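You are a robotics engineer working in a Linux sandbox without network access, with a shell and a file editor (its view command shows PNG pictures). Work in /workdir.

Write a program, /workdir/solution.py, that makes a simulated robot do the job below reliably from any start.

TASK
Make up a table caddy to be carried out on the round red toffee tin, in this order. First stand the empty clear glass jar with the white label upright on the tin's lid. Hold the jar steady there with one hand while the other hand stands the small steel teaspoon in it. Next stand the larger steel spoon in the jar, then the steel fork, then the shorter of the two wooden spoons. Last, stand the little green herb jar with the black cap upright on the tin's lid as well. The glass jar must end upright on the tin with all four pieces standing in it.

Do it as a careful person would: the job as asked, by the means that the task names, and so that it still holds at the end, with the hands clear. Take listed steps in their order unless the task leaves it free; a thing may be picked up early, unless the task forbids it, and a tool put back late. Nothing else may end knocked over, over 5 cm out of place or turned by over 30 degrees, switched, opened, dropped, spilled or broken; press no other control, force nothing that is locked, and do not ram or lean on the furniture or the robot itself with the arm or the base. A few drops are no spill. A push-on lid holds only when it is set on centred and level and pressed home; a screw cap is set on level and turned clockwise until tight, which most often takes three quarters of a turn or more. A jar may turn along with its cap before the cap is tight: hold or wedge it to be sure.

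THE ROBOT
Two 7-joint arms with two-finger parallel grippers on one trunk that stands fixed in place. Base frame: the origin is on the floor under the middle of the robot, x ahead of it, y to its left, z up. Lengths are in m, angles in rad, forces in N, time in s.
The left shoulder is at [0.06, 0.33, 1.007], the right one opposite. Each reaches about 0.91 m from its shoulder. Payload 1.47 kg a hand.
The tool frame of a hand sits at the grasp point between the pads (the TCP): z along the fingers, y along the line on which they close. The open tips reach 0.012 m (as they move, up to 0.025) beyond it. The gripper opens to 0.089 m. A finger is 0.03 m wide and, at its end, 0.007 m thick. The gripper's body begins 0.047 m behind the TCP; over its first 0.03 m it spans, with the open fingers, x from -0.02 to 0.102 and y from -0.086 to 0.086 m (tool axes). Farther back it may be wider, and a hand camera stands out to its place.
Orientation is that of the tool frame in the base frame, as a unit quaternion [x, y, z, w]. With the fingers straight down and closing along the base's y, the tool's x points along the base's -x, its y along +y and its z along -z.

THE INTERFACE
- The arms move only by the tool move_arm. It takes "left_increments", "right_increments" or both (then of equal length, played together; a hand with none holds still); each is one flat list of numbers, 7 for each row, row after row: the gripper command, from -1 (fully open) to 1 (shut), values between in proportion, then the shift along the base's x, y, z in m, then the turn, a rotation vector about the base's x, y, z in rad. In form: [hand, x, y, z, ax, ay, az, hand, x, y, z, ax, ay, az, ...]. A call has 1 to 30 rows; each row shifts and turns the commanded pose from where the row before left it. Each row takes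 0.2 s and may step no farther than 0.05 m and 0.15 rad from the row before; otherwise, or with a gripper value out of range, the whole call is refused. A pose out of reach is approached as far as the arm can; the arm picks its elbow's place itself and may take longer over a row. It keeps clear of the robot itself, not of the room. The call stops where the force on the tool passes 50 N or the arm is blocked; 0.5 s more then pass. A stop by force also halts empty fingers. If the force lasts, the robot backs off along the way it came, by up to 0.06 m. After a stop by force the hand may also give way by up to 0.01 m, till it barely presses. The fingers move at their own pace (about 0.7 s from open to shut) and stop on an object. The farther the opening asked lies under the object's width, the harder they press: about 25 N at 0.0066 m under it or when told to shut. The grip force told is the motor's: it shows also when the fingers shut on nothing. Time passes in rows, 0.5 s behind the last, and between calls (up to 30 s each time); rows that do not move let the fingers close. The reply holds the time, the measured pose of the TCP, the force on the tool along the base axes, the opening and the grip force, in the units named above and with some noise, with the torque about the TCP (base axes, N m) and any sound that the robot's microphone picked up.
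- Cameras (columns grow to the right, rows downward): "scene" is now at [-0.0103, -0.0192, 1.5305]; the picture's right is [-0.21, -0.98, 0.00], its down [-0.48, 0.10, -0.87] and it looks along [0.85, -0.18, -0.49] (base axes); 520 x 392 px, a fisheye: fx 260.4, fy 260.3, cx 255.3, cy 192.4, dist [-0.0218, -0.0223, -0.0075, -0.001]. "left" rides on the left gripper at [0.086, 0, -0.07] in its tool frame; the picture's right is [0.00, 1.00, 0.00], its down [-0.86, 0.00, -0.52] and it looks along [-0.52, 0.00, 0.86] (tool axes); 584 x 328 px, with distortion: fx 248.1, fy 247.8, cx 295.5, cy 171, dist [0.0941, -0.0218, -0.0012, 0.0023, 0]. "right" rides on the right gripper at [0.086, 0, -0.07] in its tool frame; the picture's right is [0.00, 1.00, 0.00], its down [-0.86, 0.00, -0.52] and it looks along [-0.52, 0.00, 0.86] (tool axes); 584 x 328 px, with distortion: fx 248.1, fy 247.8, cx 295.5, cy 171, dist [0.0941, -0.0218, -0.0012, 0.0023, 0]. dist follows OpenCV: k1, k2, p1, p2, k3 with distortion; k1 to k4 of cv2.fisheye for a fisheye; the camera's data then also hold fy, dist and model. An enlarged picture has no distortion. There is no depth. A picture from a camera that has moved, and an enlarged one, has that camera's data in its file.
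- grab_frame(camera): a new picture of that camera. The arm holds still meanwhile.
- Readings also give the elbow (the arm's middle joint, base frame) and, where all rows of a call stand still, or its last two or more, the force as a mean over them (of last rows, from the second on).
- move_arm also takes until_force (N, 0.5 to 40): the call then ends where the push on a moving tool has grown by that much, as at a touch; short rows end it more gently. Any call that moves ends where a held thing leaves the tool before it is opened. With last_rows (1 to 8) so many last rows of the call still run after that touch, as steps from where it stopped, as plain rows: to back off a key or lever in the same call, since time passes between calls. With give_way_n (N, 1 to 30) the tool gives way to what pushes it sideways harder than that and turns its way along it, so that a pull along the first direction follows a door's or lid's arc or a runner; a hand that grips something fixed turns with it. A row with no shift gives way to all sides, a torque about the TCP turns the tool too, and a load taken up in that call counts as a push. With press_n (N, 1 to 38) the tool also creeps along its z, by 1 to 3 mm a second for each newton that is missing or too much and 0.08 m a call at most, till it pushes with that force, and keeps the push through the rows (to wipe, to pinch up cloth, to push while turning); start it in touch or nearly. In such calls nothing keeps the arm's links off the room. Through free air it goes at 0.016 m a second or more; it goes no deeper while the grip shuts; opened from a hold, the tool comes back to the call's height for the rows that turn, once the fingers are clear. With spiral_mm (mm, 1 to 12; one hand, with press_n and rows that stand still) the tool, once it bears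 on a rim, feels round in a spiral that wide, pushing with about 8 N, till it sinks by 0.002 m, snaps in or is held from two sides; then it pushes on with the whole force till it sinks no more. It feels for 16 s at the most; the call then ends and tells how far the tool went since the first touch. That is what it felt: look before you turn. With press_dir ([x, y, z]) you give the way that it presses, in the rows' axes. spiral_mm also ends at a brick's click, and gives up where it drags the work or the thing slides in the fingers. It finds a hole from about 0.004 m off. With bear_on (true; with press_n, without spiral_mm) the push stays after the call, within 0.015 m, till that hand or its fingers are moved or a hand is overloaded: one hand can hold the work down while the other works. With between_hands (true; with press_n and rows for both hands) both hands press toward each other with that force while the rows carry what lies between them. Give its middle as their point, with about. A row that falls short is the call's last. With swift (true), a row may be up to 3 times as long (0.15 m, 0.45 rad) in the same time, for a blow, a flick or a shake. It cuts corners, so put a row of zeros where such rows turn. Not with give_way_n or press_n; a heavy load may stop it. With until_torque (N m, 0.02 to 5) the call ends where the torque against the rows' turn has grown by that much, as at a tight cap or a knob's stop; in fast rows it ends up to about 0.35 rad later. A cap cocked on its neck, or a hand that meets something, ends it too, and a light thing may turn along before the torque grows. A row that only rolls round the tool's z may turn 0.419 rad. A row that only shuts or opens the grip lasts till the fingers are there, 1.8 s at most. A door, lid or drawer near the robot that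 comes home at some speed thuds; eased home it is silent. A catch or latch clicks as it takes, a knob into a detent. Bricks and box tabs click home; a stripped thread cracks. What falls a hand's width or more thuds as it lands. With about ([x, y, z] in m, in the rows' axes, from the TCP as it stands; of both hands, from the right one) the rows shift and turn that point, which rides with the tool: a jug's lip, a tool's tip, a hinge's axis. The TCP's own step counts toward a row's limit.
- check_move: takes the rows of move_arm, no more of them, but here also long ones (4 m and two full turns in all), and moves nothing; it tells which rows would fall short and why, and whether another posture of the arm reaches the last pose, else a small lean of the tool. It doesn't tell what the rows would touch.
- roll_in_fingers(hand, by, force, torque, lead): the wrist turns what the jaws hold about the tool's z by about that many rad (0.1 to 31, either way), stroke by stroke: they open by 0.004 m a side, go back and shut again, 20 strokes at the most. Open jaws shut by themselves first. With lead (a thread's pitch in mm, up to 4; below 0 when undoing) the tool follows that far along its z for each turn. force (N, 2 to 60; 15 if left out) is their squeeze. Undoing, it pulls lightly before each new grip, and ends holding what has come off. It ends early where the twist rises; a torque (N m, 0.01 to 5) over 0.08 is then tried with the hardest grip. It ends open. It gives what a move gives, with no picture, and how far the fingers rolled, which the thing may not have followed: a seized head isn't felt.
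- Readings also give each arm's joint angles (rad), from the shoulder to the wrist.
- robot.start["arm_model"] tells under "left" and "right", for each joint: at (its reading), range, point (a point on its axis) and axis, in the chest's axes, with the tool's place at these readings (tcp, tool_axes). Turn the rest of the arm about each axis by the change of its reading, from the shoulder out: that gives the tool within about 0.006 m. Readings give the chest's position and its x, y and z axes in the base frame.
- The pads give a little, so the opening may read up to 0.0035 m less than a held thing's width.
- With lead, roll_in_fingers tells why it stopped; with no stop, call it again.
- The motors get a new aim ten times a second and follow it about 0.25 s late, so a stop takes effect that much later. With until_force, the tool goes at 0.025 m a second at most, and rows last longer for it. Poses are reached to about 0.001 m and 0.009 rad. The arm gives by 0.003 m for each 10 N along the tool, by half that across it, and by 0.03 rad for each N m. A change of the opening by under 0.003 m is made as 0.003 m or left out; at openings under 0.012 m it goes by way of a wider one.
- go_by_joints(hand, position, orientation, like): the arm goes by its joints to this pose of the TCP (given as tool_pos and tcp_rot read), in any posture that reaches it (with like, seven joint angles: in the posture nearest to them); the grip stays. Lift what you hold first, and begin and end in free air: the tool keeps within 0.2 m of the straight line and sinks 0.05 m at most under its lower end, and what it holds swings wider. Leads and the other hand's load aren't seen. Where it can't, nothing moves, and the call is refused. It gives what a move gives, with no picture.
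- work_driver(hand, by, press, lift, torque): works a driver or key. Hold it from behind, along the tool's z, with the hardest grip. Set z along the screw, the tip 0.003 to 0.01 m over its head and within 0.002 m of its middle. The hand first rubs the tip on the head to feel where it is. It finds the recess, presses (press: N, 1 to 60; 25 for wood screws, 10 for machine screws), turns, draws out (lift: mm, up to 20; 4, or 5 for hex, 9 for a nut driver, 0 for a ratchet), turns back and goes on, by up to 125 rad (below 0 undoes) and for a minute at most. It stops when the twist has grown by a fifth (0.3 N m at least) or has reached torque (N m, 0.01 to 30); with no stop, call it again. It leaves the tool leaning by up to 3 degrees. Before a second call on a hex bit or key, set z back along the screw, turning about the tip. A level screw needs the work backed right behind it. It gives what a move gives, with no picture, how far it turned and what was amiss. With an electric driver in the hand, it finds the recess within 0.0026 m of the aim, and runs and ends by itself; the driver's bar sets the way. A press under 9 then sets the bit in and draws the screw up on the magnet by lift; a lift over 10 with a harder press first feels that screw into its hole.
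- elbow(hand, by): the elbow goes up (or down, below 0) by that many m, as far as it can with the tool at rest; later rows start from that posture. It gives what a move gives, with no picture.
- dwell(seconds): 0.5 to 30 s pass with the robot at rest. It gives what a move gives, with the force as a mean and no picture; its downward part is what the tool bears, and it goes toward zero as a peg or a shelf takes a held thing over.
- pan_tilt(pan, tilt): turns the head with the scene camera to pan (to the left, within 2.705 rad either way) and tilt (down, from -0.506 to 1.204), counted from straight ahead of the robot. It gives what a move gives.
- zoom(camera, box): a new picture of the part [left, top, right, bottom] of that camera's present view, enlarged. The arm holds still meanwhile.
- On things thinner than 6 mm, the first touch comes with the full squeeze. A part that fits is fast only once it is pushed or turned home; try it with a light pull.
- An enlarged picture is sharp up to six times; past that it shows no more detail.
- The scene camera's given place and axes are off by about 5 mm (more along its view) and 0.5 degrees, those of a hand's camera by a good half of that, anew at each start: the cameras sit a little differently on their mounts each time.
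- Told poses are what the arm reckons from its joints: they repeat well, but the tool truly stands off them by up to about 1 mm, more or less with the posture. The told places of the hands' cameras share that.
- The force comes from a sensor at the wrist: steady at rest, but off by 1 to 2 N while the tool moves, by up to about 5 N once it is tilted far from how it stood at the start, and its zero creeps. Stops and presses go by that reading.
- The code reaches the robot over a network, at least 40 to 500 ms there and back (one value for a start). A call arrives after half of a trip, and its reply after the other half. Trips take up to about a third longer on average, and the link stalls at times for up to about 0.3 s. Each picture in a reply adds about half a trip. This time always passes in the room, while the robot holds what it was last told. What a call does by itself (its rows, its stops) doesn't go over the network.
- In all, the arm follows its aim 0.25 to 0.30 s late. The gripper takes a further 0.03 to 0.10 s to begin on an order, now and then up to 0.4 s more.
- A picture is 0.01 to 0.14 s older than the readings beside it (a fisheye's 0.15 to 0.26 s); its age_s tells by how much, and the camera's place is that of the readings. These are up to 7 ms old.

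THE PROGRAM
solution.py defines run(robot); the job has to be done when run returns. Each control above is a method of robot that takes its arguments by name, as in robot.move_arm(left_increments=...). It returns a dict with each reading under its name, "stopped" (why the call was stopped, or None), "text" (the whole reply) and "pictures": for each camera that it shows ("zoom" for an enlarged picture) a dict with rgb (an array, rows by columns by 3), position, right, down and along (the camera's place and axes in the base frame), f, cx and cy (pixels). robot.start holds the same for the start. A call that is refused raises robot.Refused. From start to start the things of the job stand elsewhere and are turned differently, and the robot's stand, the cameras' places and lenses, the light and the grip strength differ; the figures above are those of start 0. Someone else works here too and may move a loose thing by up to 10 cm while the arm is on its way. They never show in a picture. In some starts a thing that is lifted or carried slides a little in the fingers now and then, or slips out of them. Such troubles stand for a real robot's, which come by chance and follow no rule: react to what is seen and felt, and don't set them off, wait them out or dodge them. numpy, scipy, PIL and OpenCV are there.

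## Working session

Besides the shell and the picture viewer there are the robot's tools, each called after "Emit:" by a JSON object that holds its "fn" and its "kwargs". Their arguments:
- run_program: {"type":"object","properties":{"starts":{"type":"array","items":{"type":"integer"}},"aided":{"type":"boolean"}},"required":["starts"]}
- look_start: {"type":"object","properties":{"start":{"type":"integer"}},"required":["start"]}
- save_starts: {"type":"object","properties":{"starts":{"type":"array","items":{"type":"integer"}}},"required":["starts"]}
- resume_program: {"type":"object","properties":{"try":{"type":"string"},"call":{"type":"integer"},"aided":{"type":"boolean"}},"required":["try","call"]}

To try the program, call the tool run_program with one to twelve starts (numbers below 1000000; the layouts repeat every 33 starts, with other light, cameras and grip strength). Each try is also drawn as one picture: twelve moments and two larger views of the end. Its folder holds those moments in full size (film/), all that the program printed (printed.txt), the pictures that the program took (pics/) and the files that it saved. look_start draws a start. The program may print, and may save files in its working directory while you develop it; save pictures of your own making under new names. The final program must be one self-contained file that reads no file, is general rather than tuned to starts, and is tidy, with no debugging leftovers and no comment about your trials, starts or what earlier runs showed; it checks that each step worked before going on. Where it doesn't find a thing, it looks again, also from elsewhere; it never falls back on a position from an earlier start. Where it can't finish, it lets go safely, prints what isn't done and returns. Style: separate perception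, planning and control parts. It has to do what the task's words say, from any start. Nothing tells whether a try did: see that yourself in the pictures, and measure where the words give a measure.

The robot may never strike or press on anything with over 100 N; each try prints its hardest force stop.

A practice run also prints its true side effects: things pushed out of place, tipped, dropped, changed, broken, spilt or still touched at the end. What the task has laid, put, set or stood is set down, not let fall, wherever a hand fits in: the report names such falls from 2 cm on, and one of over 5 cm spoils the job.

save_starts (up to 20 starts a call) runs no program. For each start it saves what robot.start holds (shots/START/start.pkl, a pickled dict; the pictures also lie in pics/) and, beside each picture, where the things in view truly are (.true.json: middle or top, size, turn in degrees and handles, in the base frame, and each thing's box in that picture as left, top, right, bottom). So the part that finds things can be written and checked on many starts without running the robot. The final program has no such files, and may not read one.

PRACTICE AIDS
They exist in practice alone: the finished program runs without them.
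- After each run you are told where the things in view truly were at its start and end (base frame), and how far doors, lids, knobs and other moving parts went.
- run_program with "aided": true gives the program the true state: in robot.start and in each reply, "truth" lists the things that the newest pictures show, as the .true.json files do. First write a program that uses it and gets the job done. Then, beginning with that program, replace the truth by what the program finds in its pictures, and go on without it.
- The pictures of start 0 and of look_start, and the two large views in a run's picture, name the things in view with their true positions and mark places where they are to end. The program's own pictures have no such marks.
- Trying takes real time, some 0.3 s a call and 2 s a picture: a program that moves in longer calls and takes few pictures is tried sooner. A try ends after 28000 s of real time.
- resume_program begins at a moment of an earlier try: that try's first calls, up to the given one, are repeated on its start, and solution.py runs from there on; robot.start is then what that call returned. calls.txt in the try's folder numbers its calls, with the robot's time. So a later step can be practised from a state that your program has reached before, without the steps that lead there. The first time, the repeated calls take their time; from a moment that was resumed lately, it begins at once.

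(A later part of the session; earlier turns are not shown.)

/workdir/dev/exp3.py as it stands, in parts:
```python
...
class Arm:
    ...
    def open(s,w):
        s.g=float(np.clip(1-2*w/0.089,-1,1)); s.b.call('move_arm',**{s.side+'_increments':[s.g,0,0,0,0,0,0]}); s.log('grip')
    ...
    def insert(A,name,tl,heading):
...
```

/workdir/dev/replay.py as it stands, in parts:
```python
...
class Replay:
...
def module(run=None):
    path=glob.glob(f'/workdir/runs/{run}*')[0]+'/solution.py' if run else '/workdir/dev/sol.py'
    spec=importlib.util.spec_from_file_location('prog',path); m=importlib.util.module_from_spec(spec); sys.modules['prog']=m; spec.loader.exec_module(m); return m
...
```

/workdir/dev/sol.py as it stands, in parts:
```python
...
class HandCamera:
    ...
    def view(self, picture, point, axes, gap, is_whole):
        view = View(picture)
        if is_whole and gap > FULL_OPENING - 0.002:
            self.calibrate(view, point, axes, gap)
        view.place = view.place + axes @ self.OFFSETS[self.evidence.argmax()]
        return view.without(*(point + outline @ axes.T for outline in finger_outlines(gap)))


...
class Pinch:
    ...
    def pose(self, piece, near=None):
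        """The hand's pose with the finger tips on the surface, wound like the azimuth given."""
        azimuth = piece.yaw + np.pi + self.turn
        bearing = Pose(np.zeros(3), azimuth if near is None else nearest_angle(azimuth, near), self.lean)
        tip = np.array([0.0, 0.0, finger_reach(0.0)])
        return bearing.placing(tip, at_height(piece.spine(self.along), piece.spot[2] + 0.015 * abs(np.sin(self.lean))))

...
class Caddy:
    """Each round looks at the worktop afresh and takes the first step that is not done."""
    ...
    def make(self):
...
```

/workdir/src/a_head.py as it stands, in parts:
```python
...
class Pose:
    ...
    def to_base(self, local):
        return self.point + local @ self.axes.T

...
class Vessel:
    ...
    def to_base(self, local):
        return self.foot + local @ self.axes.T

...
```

View /tmp/a.png

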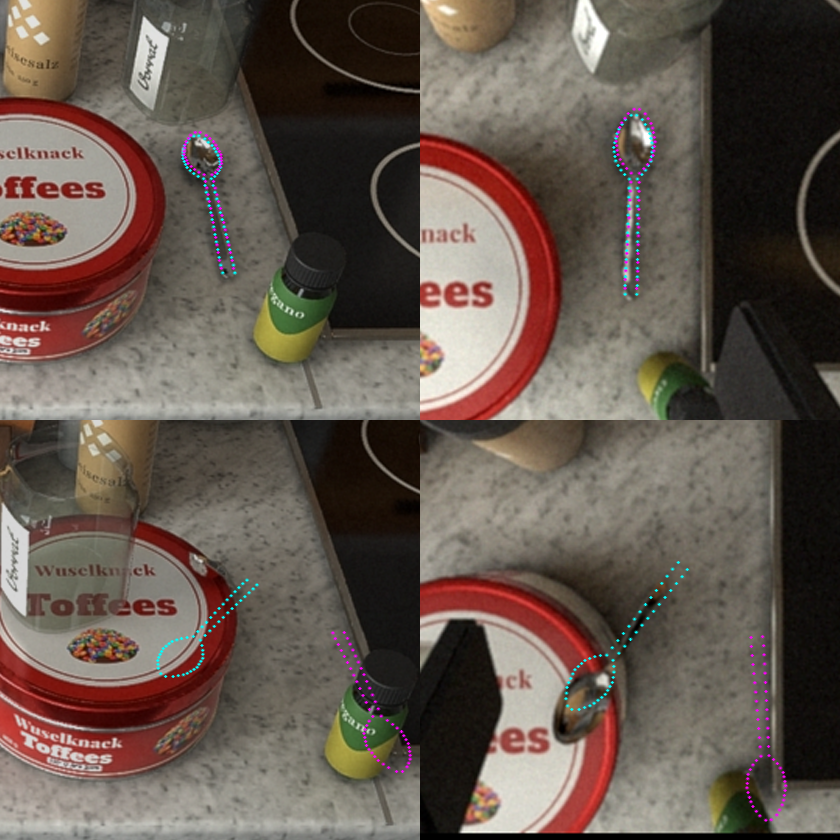

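Emit:
{"fn": "run_program", "kwargs": {"starts": [100,108,113,115,117,120,121,123], "aided": true}}

```text
start 100: the program ran to its end; ended at 611 s after 255 calls; force stops 0; side effects: none; picture: runs/018_start100/film.png
truly, at the start (base frame, m): glass jar middle [0.734, -0.186, 0.967], turned -98.0 degrees; tin of toffees middle [0.476, -0.051, 0.949], turned -3.0 degrees; teaspoon middle [0.531, -0.191, 0.917], turned 0.0 degrees; glass jar top [0.734, -0.186, 0.914], turned -98.0 degrees; spoon middle [0.464, 0.25, 0.919], turned 93.0 degrees; fork middle [0.52, 0.2, 0.921], turned -90.0 degrees; short wooden spoon middle [0.39, 0.2, 0.916], turned 0.0 degrees; spice jar middle [0.4, -0.19, 0.959], turned -90.0 degrees; salt lid middle [0.678, -0.062, 1.048], turned -142.0 degrees; hood fan button middle [0.48, -0.3, 1.655], slid to -0.0 (shut 0.0, open 0.002)
truly, at the end (base frame, m): glass jar middle [0.492, -0.035, 1.045], turned -92.0 degrees; tin of toffees middle [0.476, -0.051, 0.949], turned -3.0 degrees; teaspoon middle [0.506, -0.04, 1.054], turned -113.0 degrees; glass jar top [0.492, -0.035, 0.992], turned -92.0 degrees; spoon middle [0.502, -0.057, 1.078], turned 131.0 degrees; fork middle [0.493, -0.049, 1.077], turned 116.0 degrees; short wooden spoon middle [0.503, -0.055, 1.104], turned 36.0 degrees; spice jar middle [0.443, -0.094, 1.037], turned -88.0 degrees; front left ring knob middle [0.364, -0.402, 0.812], turned to 0.0 degrees (shut 0.0, open 180.0); scouring sponge middle [0.58, 0.36, 0.924]; front right ring knob middle [0.364, -0.474, 0.812], turned to 0.0 degrees (shut 0.0, open 180.0); rear left ring knob middle [0.364, -0.546, 0.812], turned to 0.0 degrees (shut 0.0, open 180.0); apricot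 middle [0.643, 0.366, 0.949], turned -90.0 degrees; tomato middle [0.654, 0.324, 0.954], turned 110.0 degrees; tomato middle [0.67, 0.408, 0.955], turned 160.0 degrees; rear right ring knob middle [0.364, -0.618, 0.812], turned to 0.0 degrees (shut 0.0, open 180.0)
truly, parts that move: hood fan button slides from 0 (shut) to 2 (open) mm: -0 at the start, -0 to -0 on the way, -0 at the end; cutlery drawer slides from 0 (shut) to 370 (open) mm: 0 at the start, 0 to 0 on the way, 0 at the end; front left ring knob turns from 0 (shut) to 180 (open) degrees: 0 at the start, 0 to 0 on the way, 0 at the end; front right ring knob turns from 0 (shut) to 180 (open) degrees: 0 at the start, 0 to 0 on the way, 0 at the end; rear left ring knob turns from 0 (shut) to 180 (open) degrees: 0 at the start, 0 to 0 on the way, 0 at the end; rear right ring knob turns from 0 (shut) to 180 (open) degrees: 0 at the start, 0 to 0 on the way, 0 at the end; blender button slides from 0 (shut) to 2 (open) mm: -0 at the start, -0 to -0 on the way, -0 at the end; utensil drawer slides from 0 (shut) to 370 (open) mm: 0 at the start, 0 to 0 on the way, 0 at the end
Setback: the teaspoon did not go down to the jar's floor.
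Setback: the glass jar has moved.
The caddy is made up.

start 108: the program ran to its end; ended at 491 s after 186 calls; force stops 0; side effects: none; picture: runs/018_start108/film.png
truly, at the start (base frame, m): glass jar middle [0.643, -0.187, 0.967], turned 103.0 degrees; tin of toffees middle [0.471, -0.049, 0.949], turned -91.0 degrees; teaspoon middle [0.48, -0.18, 0.917], turned 0.0 degrees; glass jar top [0.643, -0.187, 0.914], turned 103.0 degrees; spoon middle [0.405, 0.19, 0.919], turned -90.0 degrees; fork middle [0.47, 0.2, 0.921], turned -90.0 degrees; short wooden spoon middle [0.34, 0.2, 0.916], turned 0.0 degrees; spice jar middle [0.349, -0.203, 0.959], turned 148.0 degrees; salt lid middle [0.628, -0.062, 1.048], turned -142.0 degrees; salt canister middle [0.628, -0.062, 0.981], turned -142.0 degrees; hood fan button middle [0.43, -0.3, 1.655], slid to -0.0 (shut 0.0, open 0.002); flat grater middle [0.76, -0.146, 1.061], turned -114.0 degrees; tomato middle [0.707, 0.19, 1.12], turned 61.0 degrees; blender plug middle [0.562, 0.107, 0.927], turned -58.0 degrees
truly, at the end (base frame, m): glass jar middle [0.492, -0.025, 1.045], turned 172.0 degrees; tin of toffees middle [0.471, -0.049, 0.949], turned -91.0 degrees; teaspoon middle [0.502, -0.042, 1.057], turned -152.0 degrees; glass jar top [0.492, -0.025, 0.992], turned 172.0 degrees; spoon middle [0.498, -0.046, 1.078], turned 133.0 degrees; fork middle [0.511, -0.028, 1.082], turned 123.0 degrees; short wooden spoon middle [0.504, -0.043, 1.101], turned 23.0 degrees; spice jar middle [0.45, -0.097, 1.037], turned 143.0 degrees; scouring sponge middle [0.53, 0.36, 0.924]; apricot middle [0.593, 0.366, 0.949], turned -90.0 degrees; front left ring knob middle [0.314,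 -0.402, 0.812], turned to 0.0 degrees (shut 0.0, open 180.0); front right ring knob middle [0.314, -0.474, 0.812], turned to 0.0 degrees (shut 0.0, open 180.0); tomato middle [0.62, 0.407, 0.955], turned 160.0 degrees; tomato middle [0.604, 0.324, 0.954], turned 110.0 degrees; rear left ring knob middle [0.314, -0.546, 0.812], turned to 0.0 degrees (shut 0.0, open 180.0); rear right ring knob middle [0.314, -0.618, 0.812], turned to 0.0 degrees (shut 0.0, open 180.0)
truly, parts that move: hood fan button slides from 0 (shut) to 2 (open) mm: -0 at the start, -0 to -0 on the way, -0 at the end; front left ring knob turns from 0 (shut) to 180 (open) degrees: 0 at the start, 0 to 0 on the way, 0 at the end; front right ring knob turns from 0 (shut) to 180 (open) degrees: 0 at the start, 0 to 0 on the way, 0 at the end; rear left ring knob turns from 0 (shut) to 180 (open) degrees: 0 at the start, 0 to 0 on the way, 0 at the end; rear right ring knob turns from 0 (shut) to 180 (open) degrees: 0 at the start, 0 to 0 on the way, 0 at the end; blender button slides from 0 (shut) to 2 (open) mm: -0 at the start, -0 to -0 on the way, -0 at the end; utensil drawer slides from 0 (shut) to 370 (open) mm: 0 at the start, 0 to 0 on the way, 0 at the end
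Setback: the right hand was stopped or fell short.
The caddy is made up.

start 113: the program ran to its end; ended at 1023 s after 386 calls; force stops 0; side effects: none; picture: runs/018_start113/film.png
truly, at the start (base frame, m): glass jar middle [0.637, -0.172, 0.967], turned 159.0 degrees; tin of toffees middle [0.43, -0.03, 0.949], turned -90.0 degrees; teaspoon middle [0.48, -0.18, 0.917], turned 0.0 degrees; glass jar top [0.637, -0.172, 0.914], turned 159.0 degrees; spoon middle [0.401, 0.249, 0.919], turned 94.0 degrees; fork middle [0.47, 0.2, 0.921], turned -90.0 degrees; short wooden spoon middle [0.34, 0.2, 0.916], turned 0.0 degrees; spice jar middle [0.371, -0.169, 0.959], turned 31.0 degrees; salt lid middle [0.628, -0.062, 1.048], turned -142.0 degrees; blender plug middle [0.562, 0.107, 0.927], turned -58.0 degrees; tomato middle [0.707, 0.19, 1.12], turned 61.0 degrees
truly, at the end (base frame, m): glass jar middle [0.452, -0.006, 1.045], turned 179.0 degrees; tin of toffees middle [0.43, -0.03, 0.949], turned -90.0 degrees; teaspoon middle [0.455, -0.008, 1.052], turned -120.0 degrees; glass jar top [0.452, -0.006, 0.992], turned 179.0 degrees; spoon middle [0.401, 0.249, 0.919], turned 94.0 degrees; fork middle [0.47, 0.2, 0.921], turned -90.0 degrees; short wooden spoon middle [0.34, 0.2, 0.916], turned 0.0 degrees; spice jar middle [0.371, -0.169, 0.959], turned 31.0 degrees; scouring sponge middle [0.53, 0.36, 0.924]; apricot middle [0.593, 0.366, 0.949], turned -90.0 degrees; front left ring knob middle [0.314, -0.402, 0.812], turned to 0.0 degrees (shut 0.0, open 180.0); front right ring knob middle [0.314, -0.474, 0.812], turned to 0.0 degrees (shut 0.0, open 180.0); tomato middle [0.62, 0.407, 0.955], turned 160.0 degrees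; tomato middle [0.604, 0.324, 0.954], turned 110.0 degrees; rear left ring knob middle [0.314, -0.546, 0.812], turned to 0.0 degrees (shut 0.0, open 180.0); rear right ring knob middle [0.314, -0.618, 0.812], turned to 0.0 degrees (shut 0.0, open 180.0)
truly, parts that move: hood fan button slides from 0 (shut) to 2 (open) mm: -0 at the start, -0 to -0 on the way, -0 at the end; front left ring knob turns from 0 (shut) to 180 (open) degrees: 0 at the start, 0 to 0 on the way, 0 at the end; front right ring knob turns from 0 (shut) to 180 (open) degrees: 0 at the start, 0 to 0 on the way, 0 at the end; rear left ring knob turns from 0 (shut) to 180 (open) degrees: 0 at the start, 0 to 0 on the way, 0 at the end; rear right ring knob turns from 0 (shut) to 180 (open) degrees: 0 at the start, 0 to 0 on the way, 0 at the end; blender button slides from 0 (shut) to 2 (open) mm: -0 at the start, -0 to -0 on the way, -0 at the end; utensil drawer slides from 0 (shut) to 370 (open) mm: 0 at the start, 0 to 0 on the way, 0 at the end
Setback: the right hand lost its load.
Setback: the teaspoon did not go down to the jar's floor.
Setback: the right hand lost its load.
Setback: the teaspoon did not go down to the jar's floor.
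Setback: the right hand lost its load.
Setback: the fingers did not close on the teaspoon.
Setback: the fingers did not close on the teaspoon.
Setback: the teaspoon is not where it was seen.
Setback: the left hand met something.
Not in place: teaspoon, spoon, fork, short wooden spoon, herb jar.

start 115: the program ran to its end; ended at 304 s after 151 calls; force stops 0; side effects: none; picture: runs/018_start115/film.png
truly, at the start (base frame, m): glass jar middle [0.734, -0.136, 0.967], turned -98.0 degrees; tin of toffees middle [0.48, 0.02, 0.949], turned -90.0 degrees; teaspoon middle [0.53, -0.13, 0.917], turned 0.0 degrees; spoon middle [0.455, 0.24, 0.919], turned -90.0 degrees; fork middle [0.523, 0.339, 0.921], turned -88.0 degrees; short wooden spoon middle [0.39, 0.25, 0.916], turned 0.0 degrees; spice jar middle [0.367, -0.126, 0.959], turned -5.0 degrees; hood fan button middle [0.48, -0.25, 1.655], slid to -0.0 (shut 0.0, open 0.002); hood light button middle [0.48, -0.31, 1.655], slid to -0.0 (shut 0.0, open 0.002)
truly, at the end (base frame, m): glass jar middle [0.734, -0.136, 0.967], turned -98.0 degrees; tin of toffees middle [0.48, 0.02, 0.949], turned -90.0 degrees; teaspoon middle [0.53, -0.13, 0.917], turned 0.0 degrees; spoon middle [0.455, 0.24, 0.919], turned -90.0 degrees; fork middle [0.523, 0.339, 0.921], turned -88.0 degrees; short wooden spoon middle [0.39, 0.25, 0.916], turned 0.0 degrees; spice jar middle [0.367, -0.126, 0.959], turned -5.0 degrees; scouring sponge middle [0.58, 0.41, 0.924]; front right ring knob middle [0.364, -0.424, 0.812], turned to 0.0 degrees (shut 0.0, open 180.0); front left ring knob middle [0.364, -0.352, 0.812], turned to 0.0 degrees (shut 0.0, open 180.0); rear left ring knob middle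 [0.364, -0.496, 0.812], turned to 0.0 degrees (shut 0.0, open 180.0); rear right ring knob middle [0.364, -0.568, 0.812], turned to 0.0 degrees (shut 0.0, open 180.0); apricot middle [0.643, 0.416, 0.949], turned -90.0 degrees; tomato middle [0.654, 0.374, 0.954], turned 110.0 degrees; tomato middle [0.67, 0.457, 0.955], turned 160.0 degrees; oven heat knob middle [0.364, -0.64, 0.812], turned to 0.0 degrees (shut 0.0, open 220.0)
truly, parts that move: hood fan button slides from 0 (shut) to 2 (open) mm: -0 at the start, -0 to -0 on the way, -0 at the end; hood light button slides from 0 (shut) to 2 (open) mm: -0 at the start, -0 to -0 on the way, -0 at the end; front right ring knob turns from 0 (shut) to 180 (open) degrees: 0 at the start, 0 to 0 on the way, 0 at the end; front left ring knob turns from 0 (shut) to 180 (open) degrees: 0 at the start, 0 to 0 on the way, 0 at the end; rear left ring knob turns from 0 (shut) to 180 (open) degrees: 0 at the start, 0 to 0 on the way, 0 at the end; rear right ring knob turns from 0 (shut) to 180 (open) degrees: 0 at the start, 0 to 0 on the way, 0 at the end; oven heat knob turns from 0 (shut) to 220 (open) degrees: 0 at the start, 0 to 0 on the way, 0 at the end; blender button slides from 0 (shut) to 2 (open) mm: -0 at the start, -0 to -0 on the way, -0 at the end
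Setback: the glass jar is not where it was seen.
Setback: the glass jar is not where it was seen.
Setback: the glass jar is not where it was seen.
Setback: the glass jar is not where it was seen.
Setback: the glass jar is not where it was seen.
Setback: the glass jar is not where it was seen.
Setback: the glass jar is not where it was seen.
Setback: the glass jar is not where it was seen.
Setback: the glass jar is not where it was seen.
Setback: the glass jar is not where it was seen.
Not in place: glass jar, teaspoon, spoon, fork, short wooden spoon, herb jar.

start 117: the program ran to its end; ended at 512 s after 187 calls; force stops 0; side effects: none; picture: runs/018_start117/film.png
truly, at the start (base frame, m): glass jar middle [0.684, -0.186, 0.967], turned -98.0 degrees; tin of toffees middle [0.43, -0.03, 0.949], turned -90.0 degrees; teaspoon middle [0.547, -0.175, 0.917], turned -177.0 degrees; glass jar top [0.684, -0.186, 0.914], turned -98.0 degrees; spoon middle [0.405, 0.19, 0.919], turned -90.0 degrees; fork middle [0.47, 0.2, 0.921], turned -90.0 degrees; short wooden spoon middle [0.34, 0.2, 0.916], turned 0.0 degrees; spice jar middle [0.378, -0.177, 0.959], turned -152.0 degrees; salt lid middle [0.628, -0.062, 1.048], turned -142.0 degrees; salt canister middle [0.628, -0.062, 0.981], turned -142.0 degrees; hood fan button middle [0.43, -0.3, 1.655], slid to -0.0 (shut 0.0, open 0.002); flat grater middle [0.76, -0.146, 1.061], turned -114.0 degrees; tomato middle [0.707, 0.19, 1.12], turned 61.0 degrees
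truly, at the end (base frame, m): glass jar middle [0.471, -0.013, 1.045], turned -102.0 degrees; tin of toffees middle [0.43, -0.03, 0.949], turned -90.0 degrees; teaspoon middle [0.487, -0.021, 1.056], turned -118.0 degrees; glass jar top [0.47, -0.013, 0.992], turned -102.0 degrees; spoon middle [0.479, -0.035, 1.078], turned 133.0 degrees; fork middle [0.487, -0.016, 1.078], turned 135.0 degrees; short wooden spoon middle [0.473, -0.04, 1.101], turned 42.0 degrees; spice jar middle [0.409, -0.079, 1.037], turned -150.0 degrees; scouring sponge middle [0.53, 0.36, 0.924]; apricot middle [0.593, 0.366, 0.949], turned -90.0 degrees; front left ring knob middle [0.314, -0.402, 0.812], turned to 0.0 degrees (shut 0.0, open 180.0); front right ring knob middle [0.314, -0.474, 0.812], turned to 0.0 degrees (shut 0.0, open 180.0); tomato middle [0.62, 0.407, 0.955], turned 160.0 degrees; tomato middle [0.604, 0.324, 0.954], turned 110.0 degrees; rear left ring knob middle [0.314, -0.546, 0.812], turned to 0.0 degrees (shut 0.0, open 180.0); rear right ring knob middle [0.314, -0.618, 0.812], turned to 0.0 degrees (shut 0.0, open 180.0)
truly, parts that move: hood fan button slides from 0 (shut) to 2 (open) mm: -0 at the start, -0 to -0 on the way, -0 at the end; front left ring knob turns from 0 (shut) to 180 (open) degrees: 0 at the start, 0 to 0 on the way, 0 at the end; front right ring knob turns from 0 (shut) to 180 (open) degrees: 0 at the start, 0 to 0 on the way, 0 at the end; rear left ring knob turns from 0 (shut) to 180 (open) degrees: 0 at the start, 0 to 0 on the way, 0 at the end; rear right ring knob turns from 0 (shut) to 180 (open) degrees: 0 at the start, 0 to 0 on the way, 0 at the end; blender button slides from 0 (shut) to 2 (open) mm: -0 at the start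, -0 to -0 on the way, -0 at the end; utensil drawer slides from 0 (shut) to 370 (open) mm: 0 at the start, 0 to 0 on the way, 0 at the end
Setback: the spoon did not go down to the jar's floor.
The caddy is made up.

start 120: the program ran to its end; ended at 510 s after 218 calls; force stops 0; side effects: none; picture: runs/018_start120/film.png
truly, at the start (base frame, m): glass jar middle [0.677, -0.187, 0.967], turned 94.0 degrees; tin of toffees middle [0.48, -0.03, 0.949], turned -90.0 degrees; teaspoon middle [0.53, -0.18, 0.917], turned 0.0 degrees; glass jar top [0.677, -0.187, 0.914], turned 94.0 degrees; spoon middle [0.455, 0.19, 0.919], turned -90.0 degrees; fork middle [0.513, 0.24, 0.921], turned 82.0 degrees; short wooden spoon middle [0.39, 0.2, 0.916], turned 0.0 degrees; spice jar middle [0.367, -0.195, 0.959], turned 88.0 degrees; blender plug middle [0.612, 0.107, 0.927], turned -58.0 degrees; salt lid middle [0.678, -0.062, 1.048], turned -142.0 degrees; salt canister middle [0.678, -0.062, 0.981], turned -142.0 degrees; scouring sponge middle [0.58, 0.36, 0.924]; lime middle [0.696, 0.262, 0.96], turned -89.0 degrees; tomato middle [0.654, 0.324, 0.954], turned 110.0 degrees; courgette middle [0.731, 0.182, 0.95], turned -90.0 degrees; slotted wooden block middle [0.746, 0.055, 1.008], turned -90.0 degrees
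truly, at the end (base frame, m): glass jar middle [0.496, -0.006, 1.045], turned 88.0 degrees; tin of toffees middle [0.48, -0.03, 0.949], turned -90.0 degrees; teaspoon middle [0.51, -0.008, 1.054], turned -96.0 degrees; glass jar top [0.496, -0.006, 0.992], turned 88.0 degrees; spoon middle [0.517, -0.019, 1.078], turned 130.0 degrees; fork middle [0.496, -0.021, 1.077], turned 114.0 degrees; short wooden spoon middle [0.51, -0.029, 1.104], turned 22.0 degrees; spice jar middle [0.46, -0.072, 1.037], turned 83.0 degrees; front left ring knob middle [0.364, -0.402, 0.812], turned to 0.0 degrees (shut 0.0, open 180.0); scouring sponge middle [0.58, 0.36, 0.924]; front right ring knob middle [0.364, -0.474, 0.812], turned to 0.0 degrees (shut 0.0, open 180.0); rear left ring knob middle [0.364, -0.546, 0.812], turned to 0.0 degrees (shut 0.0, open 180.0); apricot middle [0.643, 0.366, 0.949], turned -90.0 degrees; tomato middle [0.654, 0.324, 0.954], turned 110.0 degrees; tomato middle [0.67, 0.407, 0.955], turned 160.0 degrees; rear right ring knob middle [0.364, -0.618, 0.812], turned to 0.0 degrees (shut 0.0, open 180.0)
truly, parts that move: cutlery drawer slides from 0 (shut) to 370 (open) mm: 0 at the start, 0 to 0 on the way, 0 at the end; front left ring knob turns from 0 (shut) to 180 (open) degrees: 0 at the start, 0 to 0 on the way, 0 at the end; front right ring knob turns from 0 (shut) to 180 (open) degrees: 0 at the start, 0 to 0 on the way, 0 at the end; rear left ring knob turns from 0 (shut) to 180 (open) degrees: 0 at the start, 0 to 0 on the way, 0 at the end; rear right ring knob turns from 0 (shut) to 180 (open) degrees: 0 at the start, 0 to 0 on the way, 0 at the end; blender button slides from 0 (shut) to 2 (open) mm: -0 at the start, -0 to -0 on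 the way, -0 at the end; utensil drawer slides from 0 (shut) to 370 (open) mm: 0 at the start, 0 to 0 on the way, 0 at the end
Setback: the glass jar has moved.
The caddy is made up.

start 121: the program ran to its end; ended at 375 s after 155 calls; force stops 0; side effects: none; picture: runs/018_start121/film.png
truly, at the start (base frame, m): glass jar middle [0.734, -0.186, 0.967], turned -98.0 degrees; tin of toffees middle [0.48, -0.03, 0.949], turned -90.0 degrees; teaspoon middle [0.564, -0.164, 0.917], turned 172.0 degrees; glass jar top [0.734, -0.186, 0.914], turned -98.0 degrees; spoon middle [0.455, 0.19, 0.919], turned -90.0 degrees; fork middle [0.543, 0.185, 0.921], turned -90.0 degrees; short wooden spoon middle [0.39, 0.2, 0.916], turned 0.0 degrees; spice jar middle [0.373, -0.192, 0.959], turned -106.0 degrees; blender plug middle [0.612, 0.107, 0.927], turned -58.0 degrees; salt lid middle [0.678, -0.062, 1.048], turned -142.0 degrees; salt canister middle [0.678, -0.062, 0.981], turned -142.0 degrees; lime middle [0.696, 0.262, 0.96], turned -89.0 degrees; scouring sponge middle [0.58, 0.36, 0.924]; tomato middle [0.654, 0.324, 0.954], turned 110.0 degrees; courgette middle [0.731, 0.182, 0.95], turned -90.0 degrees; slotted wooden block middle [0.746, 0.055, 1.008], turned -90.0 degrees
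truly, at the end (base frame, m): glass jar middle [0.506, -0.02, 1.045], turned -99.0 degrees; tin of toffees middle [0.48, -0.03, 0.949], turned -90.0 degrees; teaspoon middle [0.525, -0.031, 1.057], turned 100.0 degrees; glass jar top [0.506, -0.02, 0.992], turned -99.0 degrees; spoon middle [0.509, -0.046, 1.081], turned 114.0 degrees; fork middle [0.514, -0.029, 1.077], turned 126.0 degrees; short wooden spoon middle [0.516, -0.04, 1.106], turned 34.0 degrees; spice jar middle [0.459, -0.082, 1.037], turned -121.0 degrees; front left ring knob middle [0.364, -0.402, 0.812], turned to 0.0 degrees (shut 0.0, open 180.0); scouring sponge middle [0.58, 0.36, 0.924]; front right ring knob middle [0.364, -0.474, 0.812], turned to 0.0 degrees (shut 0.0, open 180.0); rear left ring knob middle [0.364, -0.546, 0.812], turned to 0.0 degrees (shut 0.0, open 180.0); apricot middle [0.643, 0.366, 0.949], turned -90.0 degrees; tomato middle [0.654, 0.324, 0.954], turned 110.0 degrees; tomato middle [0.67, 0.407, 0.955], turned 160.0 degrees; rear right ring knob middle [0.364, -0.618, 0.812], turned to 0.0 degrees (shut 0.0, open 180.0)
truly, parts that move: cutlery drawer slides from 0 (shut) to 370 (open) mm: 0 at the start, 0 to 0 on the way, 0 at the end; front left ring knob turns from 0 (shut) to 180 (open) degrees: 0 at the start, 0 to 0 on the way, 0 at the end; front right ring knob turns from 0 (shut) to 180 (open) degrees: 0 at the start, 0 to 0 on the way, 0 at the end; rear left ring knob turns from 0 (shut) to 180 (open) degrees: 0 at the start, 0 to 0 on the way, 0 at the end; rear right ring knob turns from 0 (shut) to 180 (open) degrees: 0 at the start, 0 to 0 on the way, 0 at the end; oven heat knob turns from 0 (shut) to 220 (open) degrees: 0 at the start, 0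 to 0 on the way, 0 at the end; blender button slides from 0 (shut) to 2 (open) mm: -0 at the start, -0 to -0 on the way, -0 at the end; utensil drawer slides from 0 (shut) to 370 (open) mm: 0 at the start, 0 to 0 on the way, 0 at the end
The caddy is made up.

start 123: the program ran to its end; ended at 389 s after 155 calls; force stops 0; side effects: none; picture: runs/018_start123/film.png
truly, at the start (base frame, m): glass jar middle [0.69, -0.183, 0.967], turned 30.0 degrees; tin of toffees middle [0.48, -0.03, 0.949], turned -90.0 degrees; teaspoon middle [0.547, -0.178, 0.917], turned -174.0 degrees; glass jar top [0.69, -0.183, 0.914], turned 30.0 degrees; spoon middle [0.455, 0.19, 0.919], turned -90.0 degrees; fork middle [0.52, 0.2, 0.921], turned -90.0 degrees; short wooden spoon middle [0.39, 0.2, 0.916], turned 0.0 degrees; spice jar middle [0.382, -0.173, 0.959], turned 151.0 degrees; blender plug middle [0.612, 0.107, 0.927], turned -58.0 degrees; salt lid middle [0.678, -0.062, 1.048], turned -142.0 degrees; scouring sponge middle [0.58, 0.36, 0.924]; tomato middle [0.654, 0.324, 0.954], turned 110.0 degrees; lime middle [0.696, 0.262, 0.96], turned -89.0 degrees; salt canister middle [0.678, -0.062, 0.981], turned -142.0 degrees
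truly, at the end (base frame, m): glass jar middle [0.493, -0.005, 1.045], turned 22.0 degrees; tin of toffees middle [0.48, -0.03, 0.949], turned -90.0 degrees; teaspoon middle [0.496, -0.017, 1.054], turned -157.0 degrees; glass jar top [0.493, -0.005, 0.992], turned 22.0 degrees; spoon middle [0.517, -0.018, 1.081], turned 132.0 degrees; fork middle [0.497, -0.018, 1.077], turned 116.0 degrees; short wooden spoon middle [0.504, -0.026, 1.107], turned 32.0 degrees; spice jar middle [0.455, -0.08, 1.037], turned 151.0 degrees; front left ring knob middle [0.364, -0.402, 0.812], turned to 0.0 degrees (shut 0.0, open 180.0); scouring sponge middle [0.58, 0.36, 0.924]; front right ring knob middle [0.364, -0.474, 0.812], turned to 0.0 degrees (shut 0.0, open 180.0); rear left ring knob middle [0.364, -0.546, 0.812], turned to 0.0 degrees (shut 0.0, open 180.0); apricot middle [0.643, 0.366, 0.949], turned -90.0 degrees; tomato middle [0.654, 0.324, 0.954], turned 110.0 degrees; tomato middle [0.67, 0.407, 0.955], turned 160.0 degrees; rear right ring knob middle [0.364, -0.618, 0.812], turned to 0.0 degrees (shut 0.0, open 180.0)
truly, parts that move: cutlery drawer slides from 0 (shut) to 370 (open) mm: 0 at the start, 0 to 0 on the way, 0 at the end; front left ring knob turns from 0 (shut) to 180 (open) degrees: 0 at the start, 0 to 0 on the way, 0 at the end; front right ring knob turns from 0 (shut) to 180 (open) degrees: 0 at the start, 0 to 0 on the way, 0 at the end; rear left ring knob turns from 0 (shut) to 180 (open) degrees: 0 at the start, 0 to 0 on the way, 0 at the end; rear right ring knob turns from 0 (shut) to 180 (open) degrees: 0 at the start, 0 to 0 on the way, 0 at the end; blender button slides from 0 (shut) to 2 (open) mm: -0 at the start, -0 to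 -0 on the way, -0 at the end; utensil drawer slides from 0 (shut) to 370 (open) mm: 0 at the start, 0 to 0 on the way, 0 at the end
The caddy is made up.
```

```bash
cd /workdir/dev; cat lg.py; (python3 trace.py 018_start113 > /tmp/t113.txt & python3 trace.py 018_start115 60 > /tmp/t115.txt; wait); cat /tmp/t113.txt /tmp/t115.txt
```

```text
import sys,json,glob,numpy as np
from scipy.spatial.transform import Rotation as R
def log(run): return [json.loads(l) for l in open(glob.glob(f'/workdir/runs/{run}*')[0]+'/log.jsonl')]
def pose(d,h):
    M=R.from_quat(d[h+'_tcp_rot']).as_matrix(); az=np.arctan2(M[0,1],-M[1,1]); l=np.arctan2(M[:2,2]@[np.cos(az),np.sin(az)],-M[2,2])
    return '%s(%.3f %.3f %.3f|%4.0f %2.0f) g%.1f F%s'%(h[0].upper(),*d[h+'_tool_pos'],np.degrees(az),np.degrees(l),d[h+'_finger_gap']*1e3,np.round(d[h+'_force']).astype(int).tolist())
def shots(run):
    """calls with pictures: (log entry, picture path, last readings)"""
    d=glob.glob(f'/workdir/runs/{run}*')[0]; P=[f[:-4] for f in sorted(glob.glob(d+'/pics/*.png'),key=lambda f:int(f.split('/')[-1].split('_')[0])) if not f.split('/')[-1].startswith('000_')]
    out=[]; last={}; L=log(run)
    for e in L:
        if 'left_tool_pos' in e: last=e
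        if e['n'] and e['pics']: out.append((e,last))
    P=P[len(P)-len(out):]
    return [(e,p,l) for (e,l),p in zip(out,P)]
def fn(e): return [s.split(':')[0] for s in e['stack']]
if __name__=='__main__':
    L=log(sys.argv[1]); a,b=int(sys.argv[2]),int(sys.argv[3]); names=sys.argv[4:]
    for d in L[a:b]:
        st=[s for s in d['stack'] if s.split(':')[0] not in('f','call','send','run_rows','move','attempt','make','run','<module>','_run')][:3]
        s='%d %s %s'%(d['n'],d['call'][:6],'<'.join(x.split(':')[0][:9] if i<len(st)-1 else x for i,x in enumerate(st[:2])))
        if 'left_tool_pos' in d and d['call']!='pan_tilt':
            hs=[h for h in('left','right') if h+'_increments' in d['args'] or d['args'].get('hand')==h]
            s+=' t%.0f '%d['clock']+' '.join(pose(d,h) for h in hs)+(' STOP '+d['stopped'][:28] if d.get('stopped') else '')+(' '+str(d['heard'])[:30] if d['heard'] else '')
        for t in d.get('truth',[]):
            if t['name'] in names and 'centre' in t and d['pics']: s+=' [%s %s %.0f]'%(t['name'][:5],np.round(t['centre'],3).tolist(),t['yaw'])
        print(s)
21 STEP glass jar
41 STEP teaspoon
43   fit teasp ok4 17.3
44   slide
56 STEP teaspoon
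59   fit teasp ok4 24.4
Setback: the right hand lost its load.
84 STEP teaspoon
87   fit teasp ok2 19.3
Setback: the teaspoon did not go down to the jar's floor.
127 STEP teaspoon
130   fit teasp ok4 21.4
Setback: the right hand lost its load.
157 STEP teaspoon
160   fit teasp ok6 19.4
162   fit teasp ok4 22.4
Setback: the teaspoon did not go down to the jar's floor.
200 STEP teaspoon
203   fit teasp ok3 20.3
Setback: the right hand lost its load.
236 STEP teaspoon
239   fit teaspoon(0.307 -0.350 0.91|266) TRUE(0.453 -0.009 1.05|241) 6.6
241   fit teaspoon(0.299 -0.358 0.91|257) TRUE(0.453 -0.009 1.05|241) 6.4
254   close teaspoon(0.301 -0.363 0.91|260) TRUE(0.454 -0.009 1.05|241)
Setback: the fingers did not close on the teaspoon.
266 STEP teaspoon
276   fit teaspoon(0.302 -0.364 0.91|262) TRUE(0.454 -0.009 1.05|241) 10.1
289   close teaspoon(0.300 -0.370 0.91|261) TRUE(0.454 -0.009 1.05|241)
Setback: the fingers did not close on the teaspoon.
301 STEP teaspoon
323   fit teaspoon(0.376 0.529 0.91|104) TRUE(0.454 -0.009 1.05|241) 9.5
325   fit teaspoon(0.380 0.532 0.91|100) TRUE(0.454 -0.009 1.05|241) 9.6
340   close None
Setback: the teaspoon is not where it was seen.
349 STEP teaspoon
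372   fit teaspoon(0.367 -0.446 0.91|278) TRUE(0.455 -0.008 1.05|240) 9.0
375   fit teaspoon(0.682 -0.027 0.91|168) TRUE(0.455 -0.008 1.05|240) 7.5
377   fit teaspoon(0.639 0.011 0.91|348) TRUE(0.455 -0.008 1.05|240) 6.6
378   slide
Setback: the left hand met something.
Not in place: teaspoon, spoon, fork, short wooden spoon, herb jar.
33 STEP glass jar
35   close None
Setback: the glass jar is not where it was seen.
41 STEP glass jar
43   close None
Setback: the glass jar is not where it was seen.
57 STEP glass jar
59   close None
Setback: the glass jar is not where it was seen.
end 61 
```

```bash
cd /workdir/dev; python3 lg.py 018_start113 56 236 teaspoon | grep -E "lower|put_back|STOP|measure|pick_up|fetch|let_go" | cut -c1-170
```

```text
63 move_a park<fetch_tea t168 L(0.330 0.419 1.151|  -0 17) g88.8 F[0, 0, 0]
73 move_a feel<pick_up_p t198 R(0.510 -0.179 0.936| 178  0) g29.6 F[0, -1, 1] STOP stopped in row 6 (right hand
75 move_a go<pick_up_p t200 R(0.509 -0.180 0.977| 178 -0) g0.0 F[0, 0, 0] STOP stopped in row 3 (right hand
78 move_a set_openi<let_go t210 L(0.445 0.003 1.035| -96 85) g88.8 F[0, 0, 0]
91 move_a park<fetch_tea t242 L(0.329 0.421 1.150|  -1 18) g88.8 F[0, 0, 0]
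101 move_a feel<pick_up_p t272 R(0.517 -0.174 0.939|-164 17) g29.6 F[0, 0, 1] STOP stopped in row 6 (right hand
103 move_a go<pick_up_p t275 R(0.516 -0.175 1.028|-164 17) g8.4 F[0, 0, -1]
104 move_a go<fetch_tea t282 R(0.460 0.027 1.248|  62 81) g8.4 F[0, 0, 0]
106 move_a go<lower_int t284 R(0.459 0.020 1.222|  62 81) g8.4 F[0, 0, 0]
107 move_a feel<lower_int t289 R(0.454 0.009 1.121|  62 81) g8.4 F[0, 0, 0] STOP stopped in row 7 (right hand
108 move_a go<lower_int t291 R(0.450 0.025 1.223|  62 81) g8.4 F[0, 0, -1]
109 move_a feel<lower_int t296 R(0.445 0.014 1.127|  62 81) g8.4 F[0, -1, 0] STOP stopped in row 6 (right hand
110 move_a go<lower_int t298 R(0.467 0.015 1.222|  62 81) g8.4 F[0, 0, -1]
111 move_a feel<lower_int t304 R(0.462 0.005 1.122|  62 81) g8.4 F[0, -1, 1] STOP stopped in row 7 (right hand
112 move_a put_back<park t310 R(0.457 0.017 1.185|  62 81) g8.4 F[1, 0, -1]
113 move_a put_back<park t317 R(0.456 -0.214 1.029|  96 17) g8.4 F[1, 0, 0]
114 move_a put_back<park t321 R(0.517 -0.174 0.979|-164 18) g8.4 F[1, 0, 0]
115 move_a put_back<park t324 R(0.517 -0.175 0.939|-164 17) g8.4 F[0, 0, 1] STOP stopped in row 3 (right hand
116 move_a set_openi<let_go t325 R(0.517 -0.175 0.939|-164 17) g26.0 F[0, 0, 0]
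121 move_a set_openi<let_go t340 L(0.447 0.003 1.035| -95 85) g88.8 F[0, 0, 0]
134 move_a park<fetch_tea t374 L(0.330 0.420 1.150|   0 17) g88.8 F[0, 0, 1]
144 move_a feel<pick_up_p t403 R(0.515 -0.175 0.938|-165  8) g29.6 F[0, -1, 1] STOP stopped in row 6 (right hand
146 move_a go<pick_up_p t406 R(0.515 -0.175 1.027|-166  9) g8.4 F[0, 0, 0]
147 move_a go<fetch_tea t411 R(0.447 -0.170 1.089|  77 28) g0.0 F[0, 0, 0] STOP stopped in row 21 (right han ['heard: thud']
151 move_a set_openi<let_go t419 L(0.447 0.001 1.035| -94 85) g88.8 F[0, 0, 0]
166 move_a park<fetch_tea t459 L(0.329 0.421 1.150|  -0 18) g88.8 F[0, 0, 0]
176 move_a feel<pick_up_p t486 R(0.418 -0.206 0.939| 106 17) g29.2 F[0, -1, 1] STOP stopped in row 6 (right hand
178 move_a go<pick_up_p t489 R(0.418 -0.206 1.028| 106 17) g8.4 F[0, 0, -1]
179 move_a go<fetch_tea t494 R(0.463 0.024 1.250|  62 81) g8.4 F[0, 0, -1]
181 move_a go<lower_int t495 R(0.470 0.037 1.222|  62 81) g8.4 F[0, 0, -1]
182 move_a feel<lower_int t500 R(0.464 0.028 1.124|  62 81) g2.4 F[-1, -1, 1] STOP stopped in row 7 (right hand
183 move_a go<lower_int t503 R(0.463 0.042 1.223|  62 81) g2.4 F[0, 0, -1]
184 move_a feel<lower_int t507 R(0.457 0.034 1.147|  62 81) g2.4 F[0, 0, -1] STOP stopped in row 5 (right hand
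185 move_a go<lower_int t509 R(0.479 0.032 1.223|  62 81) g2.4 F[0, 0, -1]
186 move_a feel<lower_int t512 R(0.476 0.027 1.169|  62 81) g2.4 F[0, 0, -1] STOP stopped in row 4 (right hand
187 move_a put_back<park t519 R(0.447 -0.005 1.249|  62 81) g2.4 F[0, 0, -1]
188 move_a put_back<park t526 R(0.418 -0.207 0.979| 106 17) g2.4 F[0, 0, -1]
189 move_a put_back<park t528 R(0.419 -0.206 0.950| 106 17) g2.4 F[0, 0, 0] STOP stopped in row 3 (right hand
190 move_a set_openi<let_go t529 R(0.419 -0.206 0.950| 106 18) g20.0 F[0, 0, 0]
193 move_a set_openi<let_go t537 L(0.449 0.001 1.036| -93 85) g88.8 F[0, 0, 0]
207 move_a park<fetch_tea t569 L(0.329 0.420 1.149|  -0 17) g88.8 F[0, 0, 0]
218 move_a feel<pick_up_p t598 R(0.420 -0.200 0.939| 136 17) g29.6 F[0, -1, 0] STOP stopped in row 6 (right hand
220 move_a go<pick_up_p t601 R(0.419 -0.200 1.028| 136 17) g8.4 F[0, 0, -1]
221 move_a go<fetch_tea t606 R(0.465 0.028 1.255|  62 81) g8.4 F[0, -1, 0]
223 move_a go<lower_int t608 R(0.461 0.017 1.225|  62 81) g8.4 F[0, -1, -1]
224 move_a feel<lower_int t614 R(0.457 0.006 1.121|  62 81) g8.4 F[0, -1, 0] STOP stopped in row 7 (right hand
225 move_a go<lower_int t616 R(0.452 0.022 1.226|  62 81) g8.4 F[0, -1, -1]
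226 move_a feel<lower_int t621 R(0.448 0.011 1.125|  62 81) g8.4 F[0, -1, 0] STOP stopped in row 7 (right hand
227 move_a go<lower_int t624 R(0.470 0.012 1.226|  62 81) g0.0 F[0, -1, 0] STOP stopped in row 7 (right hand
230 move_a set_openi<let_go t632 L(0.450 0.000 1.035| -93 85) g88.8 F[0, 0, 0]
```

```bash
cd /workdir/dev; cat common.py; python3 lg.py 018_start115 0 46 "glass jar" | cut -c1-150
```

```text
import json,pickle,glob,numpy as np
def truth(s):
    d={}
    for c in ('scene','right','left'):
        for t in json.load(open(f'/workdir/shots/{s}/pics/000_{c}.true.json'))['things']:
            if 'centre' in t: d[t['name']]=t
    return d
def start(s): return pickle.load(open(f'/workdir/shots/{s}/start.pkl','rb'))
import cv2
from base import View
def load(path):
    p=json.load(open(path+'.json')); p['rgb']=cv2.imread(path+'.png')[:,:,::-1].copy(); return p
def ortho(v,c,half,z,res,hy=None):
    hy=hy or half
    xs=np.arange(half,-half,-res); ys=np.arange(hy,-hy,-res)
    X,Y=np.meshgrid(xs+c[0],ys+c[1],indexing='ij')
    uv=v.project(np.stack([X,Y,np.full_like(X,z)],-1)).astype(np.float32)
    return cv2.remap(v.rgb,uv[...,0],uv[...,1],cv2.INTER_LINEAR)
def show(name,*ims,fx=1):
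    h=max(i.shape[0] for i in ims)
    ims=[np.dstack([i]*3) if i.ndim==2 else i for i in ims]
    im=np.hstack([np.pad(i,((0,h-i.shape[0]),(0,2),(0,0))) for i in ims])
    if fx!=1: im=cv2.resize(im,None,fx=fx,fy=fx,interpolation=cv2.INTER_CUBIC if fx>1 else cv2.INTER_AREA)
    cv2.imwrite(name,im[:,:,::-1])
def sheet(name,ims,cols,fx=1):
    h=max(i.shape[0] for i in ims); w=max(i.shape[1] for i in ims)
    ims=[np.dstack([i]*3) if i.ndim==2 else i for i in ims]
    ims=[np.pad(i,((0,h-i.shape[0]+2),(0,w-i.shape[1]+2),(0,0))) for i in ims]
    while len(ims)%cols: ims.append(np.zeros_like(ims[0]))
    im=np.vstack([np.hstack(ims[k:k+cols]) for k in range(0,len(ims),cols)])
    if fx!=1: im=cv2.resize(im,None,fx=fx,fy=fx,interpolation=cv2.INTER_CUBIC if fx>1 else cv2.INTER_AREA)
    cv2.imwrite(name,im[:,:,::-1])
def pics(run):
    d=glob.glob(f'/workdir/runs/{run}*')[0]
    return [f[:-4] for f in sorted(glob.glob(d+'/pics/*.png'))]
0 start _run_code<_run_module_as_main:203 t0  [glass [0.734, -0.136, 0.967] -98]
1 pan_ti turn_head<_run_code
2 grab_f turn_head<_run_code [glass [0.734, -0.136, 0.967] -98]
3 move_a park<clear_han t8 L(0.330 0.420 1.149|  -0 17) g88.8 F[0, 0, 0]
4 move_a park<clear_han t15 R(0.331 -0.420 1.149|  -0 17) g88.8 F[0, 1, 0]
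5 zoom zoom<close_up [glass [0.734, -0.136, 0.967] -98]
6 zoom zoom<close_up [glass [0.734, -0.136, 0.967] -98]
7 zoom zoom<close_up [glass [0.734, -0.136, 0.967] -98]
8 move_a go<go_over t22 R(0.436 0.022 1.165|  -0 31) g88.8 F[-1, 2, 0]
9 zoom zoom<hand_view [glass [0.734, -0.136, 0.967] -98]
10 move_a park<align_hea t27 R(0.330 -0.419 1.152|   0 17) g88.8 F[0, 1, 0]
11 zoom zoom<close_up [glass [0.734, -0.136, 0.967] -98]
12 zoom zoom<close_up [glass [0.734, -0.136, 0.967] -98]
13 zoom zoom<close_up [glass [0.734, -0.136, 0.967] -98]
14 zoom zoom<close_up [glass [0.734, -0.136, 0.967] -98]
15 move_a go<go_over t34 R(0.622 -0.151 1.165|  -0 31) g88.8 F[-1, 2, 0]
16 zoom zoom<hand_view [glass [0.734, -0.136, 0.967] -98]
17 move_a go<go_over t37 R(0.483 -0.159 1.165|   0 31) g88.8 F[-1, 2, 0]
18 zoom zoom<hand_view [glass [0.734, -0.136, 0.967] -98]
19 move_a park<go_over t40 R(0.329 -0.421 1.150|  -0 17) g88.8 F[-1, 1, 0]
20 move_a go<go_over t42 L(0.463 0.219 1.165|   0 31) g88.8 F[0, 1, 0]
21 zoom zoom<hand_view [glass [0.734, -0.136, 0.967] -98]
22 move_a park<go_over t75 L(0.330 0.420 1.150|  -0 17) g88.8 F[1, 0, 0]
23 move_a go<go_over t78 R(0.644 -0.340 1.167|  -0 31) g88.8 F[-1, 2, 0]
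24 zoom zoom<hand_view [glass [0.734, -0.136, 0.967] -98]
25 move_a go<go_over t80 R(0.442 -0.380 1.165|  -0 31) g88.8 F[-1, 2, 0]
26 zoom zoom<hand_view [glass [0.734, -0.136, 0.967] -98]
27 move_a go<go_over t84 R(0.383 -0.120 1.165|  -0 31) g88.8 F[-1, 2, 0]
28 zoom zoom<hand_view [glass [0.734, -0.136, 0.967] -98]
29 move_a go<go_over t86 R(0.463 0.020 1.167|   0 31) g88.8 F[-1, 2, 0]
30 zoom zoom<hand_view [glass [0.734, -0.136, 0.967] -98]
31 move_a park<go_over t90 R(0.330 -0.420 1.150|   0 17) g88.8 F[0, 1, 0]
32 move_a go<go_over t92 L(0.444 0.360 1.166|   0 31) g88.8 F[1, 1, -1]
33 zoom zoom<hand_view [glass [0.734, -0.136, 0.967] -98]
34 move_a go<go_over t98 L(0.625 0.262 1.164|   0 31) g88.8 F[1, 1, -1]
35 zoom zoom<hand_view [glass [0.734, -0.136, 0.967] -98]
36 move_a park<clear_han t101 L(0.330 0.421 1.151|  -0 17) g88.8 F[0, 0, 0]
37 zoom zoom<close_up [glass [0.734, -0.136, 0.967] -98]
38 zoom zoom<close_up [glass [0.734, -0.136, 0.967] -98]
39 zoom zoom<close_up [glass [0.734, -0.136, 0.967] -98]
40 move_a go<go_over t107 L(0.625 0.263 1.166|   0 31) g88.8 F[0, 1, -1]
41 zoom zoom<hand_view [glass [0.734, -0.136, 0.967] -98]
42 move_a go<go_over t113 L(0.518 0.443 1.165|   0 31) g88.8 F[0, 1, -1]
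43 zoom zoom<hand_view [glass [0.734, -0.136, 0.967] -98]
44 move_a park<clear_han t116 L(0.330 0.420 1.150|  -0 18) g88.8 F[0, 0, 0]
45 zoom zoom<close_up [glass [0.734, -0.136, 0.967] -98]
```

```bash
cd /workdir/dev; cat > /tmp/h1.py <<'E'
import sys; sys.path.insert(0,'/workdir/dev')
from replay import *
import pickle
def job(run,stop):
    m=module(run); r=Replay(run,stop); C=m.Caddy(r); f0=m.fit_held; out=[]
    def fh(view,pose,kind,spine):
        f=f0(view,pose,kind,spine); T=[t for t in r.L[r.n].get('truth',[]) if t['name']==kind.name and 'centre' in t]
        B=pose.to_base(f.thing); B0=pose.to_base(spine)
        print(run,r.n,kind.name[:5],'%.2f'%f.rating,'mid fit',B[4].round(3),'plan',B0[4].round(3),'true',T and T[0]['centre'],'foot',B[0].round(3),flush=True)
        out.append(dict(run=run,n=r.n,kind=kind.name,rgb=view.rgb,then=view.earlier.rgb,place=view.place,axes=view.axes,f=view.focal,c=view.centre,pose=(pose.point,pose.azimuth,pose.lean),spine=spine,fit=f.thing,T=T,gap=r.L[r.n-1].get('right_finger_gap'),glass=C.things[m.GLASS].spot)); return f
    m.fit_held=fh
    try: C.make()
    except End: pass
    pickle.dump(out,open(f'/tmp/held_{run}.pkl','wb'))
job(sys.argv[1],int(sys.argv[2]) if len(sys.argv)>2 else None)
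E
(python3 /tmp/h1.py 018_start113 228 > /tmp/o1.txt &  (python3 /tmp/h1.py 018_start100; python3 /tmp/h1.py 018_start117) > /tmp/o2.txt; wait); cat /tmp/o1.txt /tmp/o2.txt
```

```text
Setback: the right hand lost its load.
018_start113 105 teasp 0.59 mid fit [0.461 0.029 1.211] plan [0.46  0.026 1.206] true [0.462, 0.029, 1.202] foot [ 0.445 -0.002  1.15 ]
Setback: the teaspoon did not go down to the jar's floor.
Setback: the right hand lost its load.
018_start113 180 teasp 0.70 mid fit [0.459 0.017 1.206] plan [0.463 0.025 1.206] true [0.463, 0.024, 1.208] foot [ 0.439 -0.02   1.15 ]
Setback: the teaspoon did not go down to the jar's floor.
018_start113 222 teasp 0.61 mid fit [0.466 0.03  1.214] plan [0.464 0.025 1.206] true [0.466, 0.027, 1.208] foot [4.510e-01 1.000e-03 1.152e+00]
Setback: the right hand lost its load.
018_start100 78 teasp 0.66 mid fit [0.505 0.002 1.211] plan [0.505 0.002 1.206] true [0.506, 0.003, 1.207] foot [ 0.487 -0.031  1.152]
Setback: the teaspoon did not go down to the jar's floor.
Setback: the glass jar has moved.
018_start100 161 teasp 0.81 mid fit [ 0.501 -0.005  1.221] plan [ 0.5   -0.006  1.21 ] true [0.502, -0.006, 1.211] foot [ 0.488 -0.03   1.157]
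018_start100 184 spoon 0.83 mid fit [ 0.504 -0.052  1.227] plan [ 0.503 -0.05   1.235] true [0.502, -0.054, 1.231] foot [ 0.495 -0.036  1.134]
018_start100 206 fork 0.74 mid fit [ 0.505 -0.055  1.226] plan [ 0.504 -0.052  1.238] true [0.503, -0.055, 1.238] foot [ 0.498 -0.04   1.129]
018_start100 227 short 1.00 mid fit [ 0.506 -0.057  1.26 ] plan [ 0.507 -0.058  1.262] true [0.507, -0.055, 1.259] foot [ 0.489 -0.025  1.143]
The caddy is made up.
018_start117 62 teasp 0.84 mid fit [0.449 0.009 1.216] plan [0.451 0.013 1.211] true [0.451, 0.01, 1.206] foot [ 0.437 -0.014  1.151]
018_start117 86 spoon 0.58 mid fit [0.44  0.004 1.267] plan [ 0.456 -0.027  1.235] true [0.462, -0.04, 1.29] foot [0.396 0.086 1.249]
Setback: the spoon did not go down to the jar's floor.
018_start117 115 spoon 0.76 mid fit [ 0.456 -0.027  1.237] plan [ 0.456 -0.027  1.235] true [0.458, -0.029, 1.236] foot [ 0.444 -0.004  1.146]
018_start117 137 fork 0.84 mid fit [ 0.467 -0.025  1.237] plan [ 0.466 -0.025  1.238] true [0.468, -0.025, 1.24] foot [ 0.455 -0.004  1.142]
018_start117 160 short 0.97 mid fit [ 0.469 -0.03   1.26 ] plan [ 0.469 -0.03   1.262] true [0.469, -0.029, 1.26] foot [4.530e-01 1.000e-03 1.142e+00]
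The caddy is made up.
```

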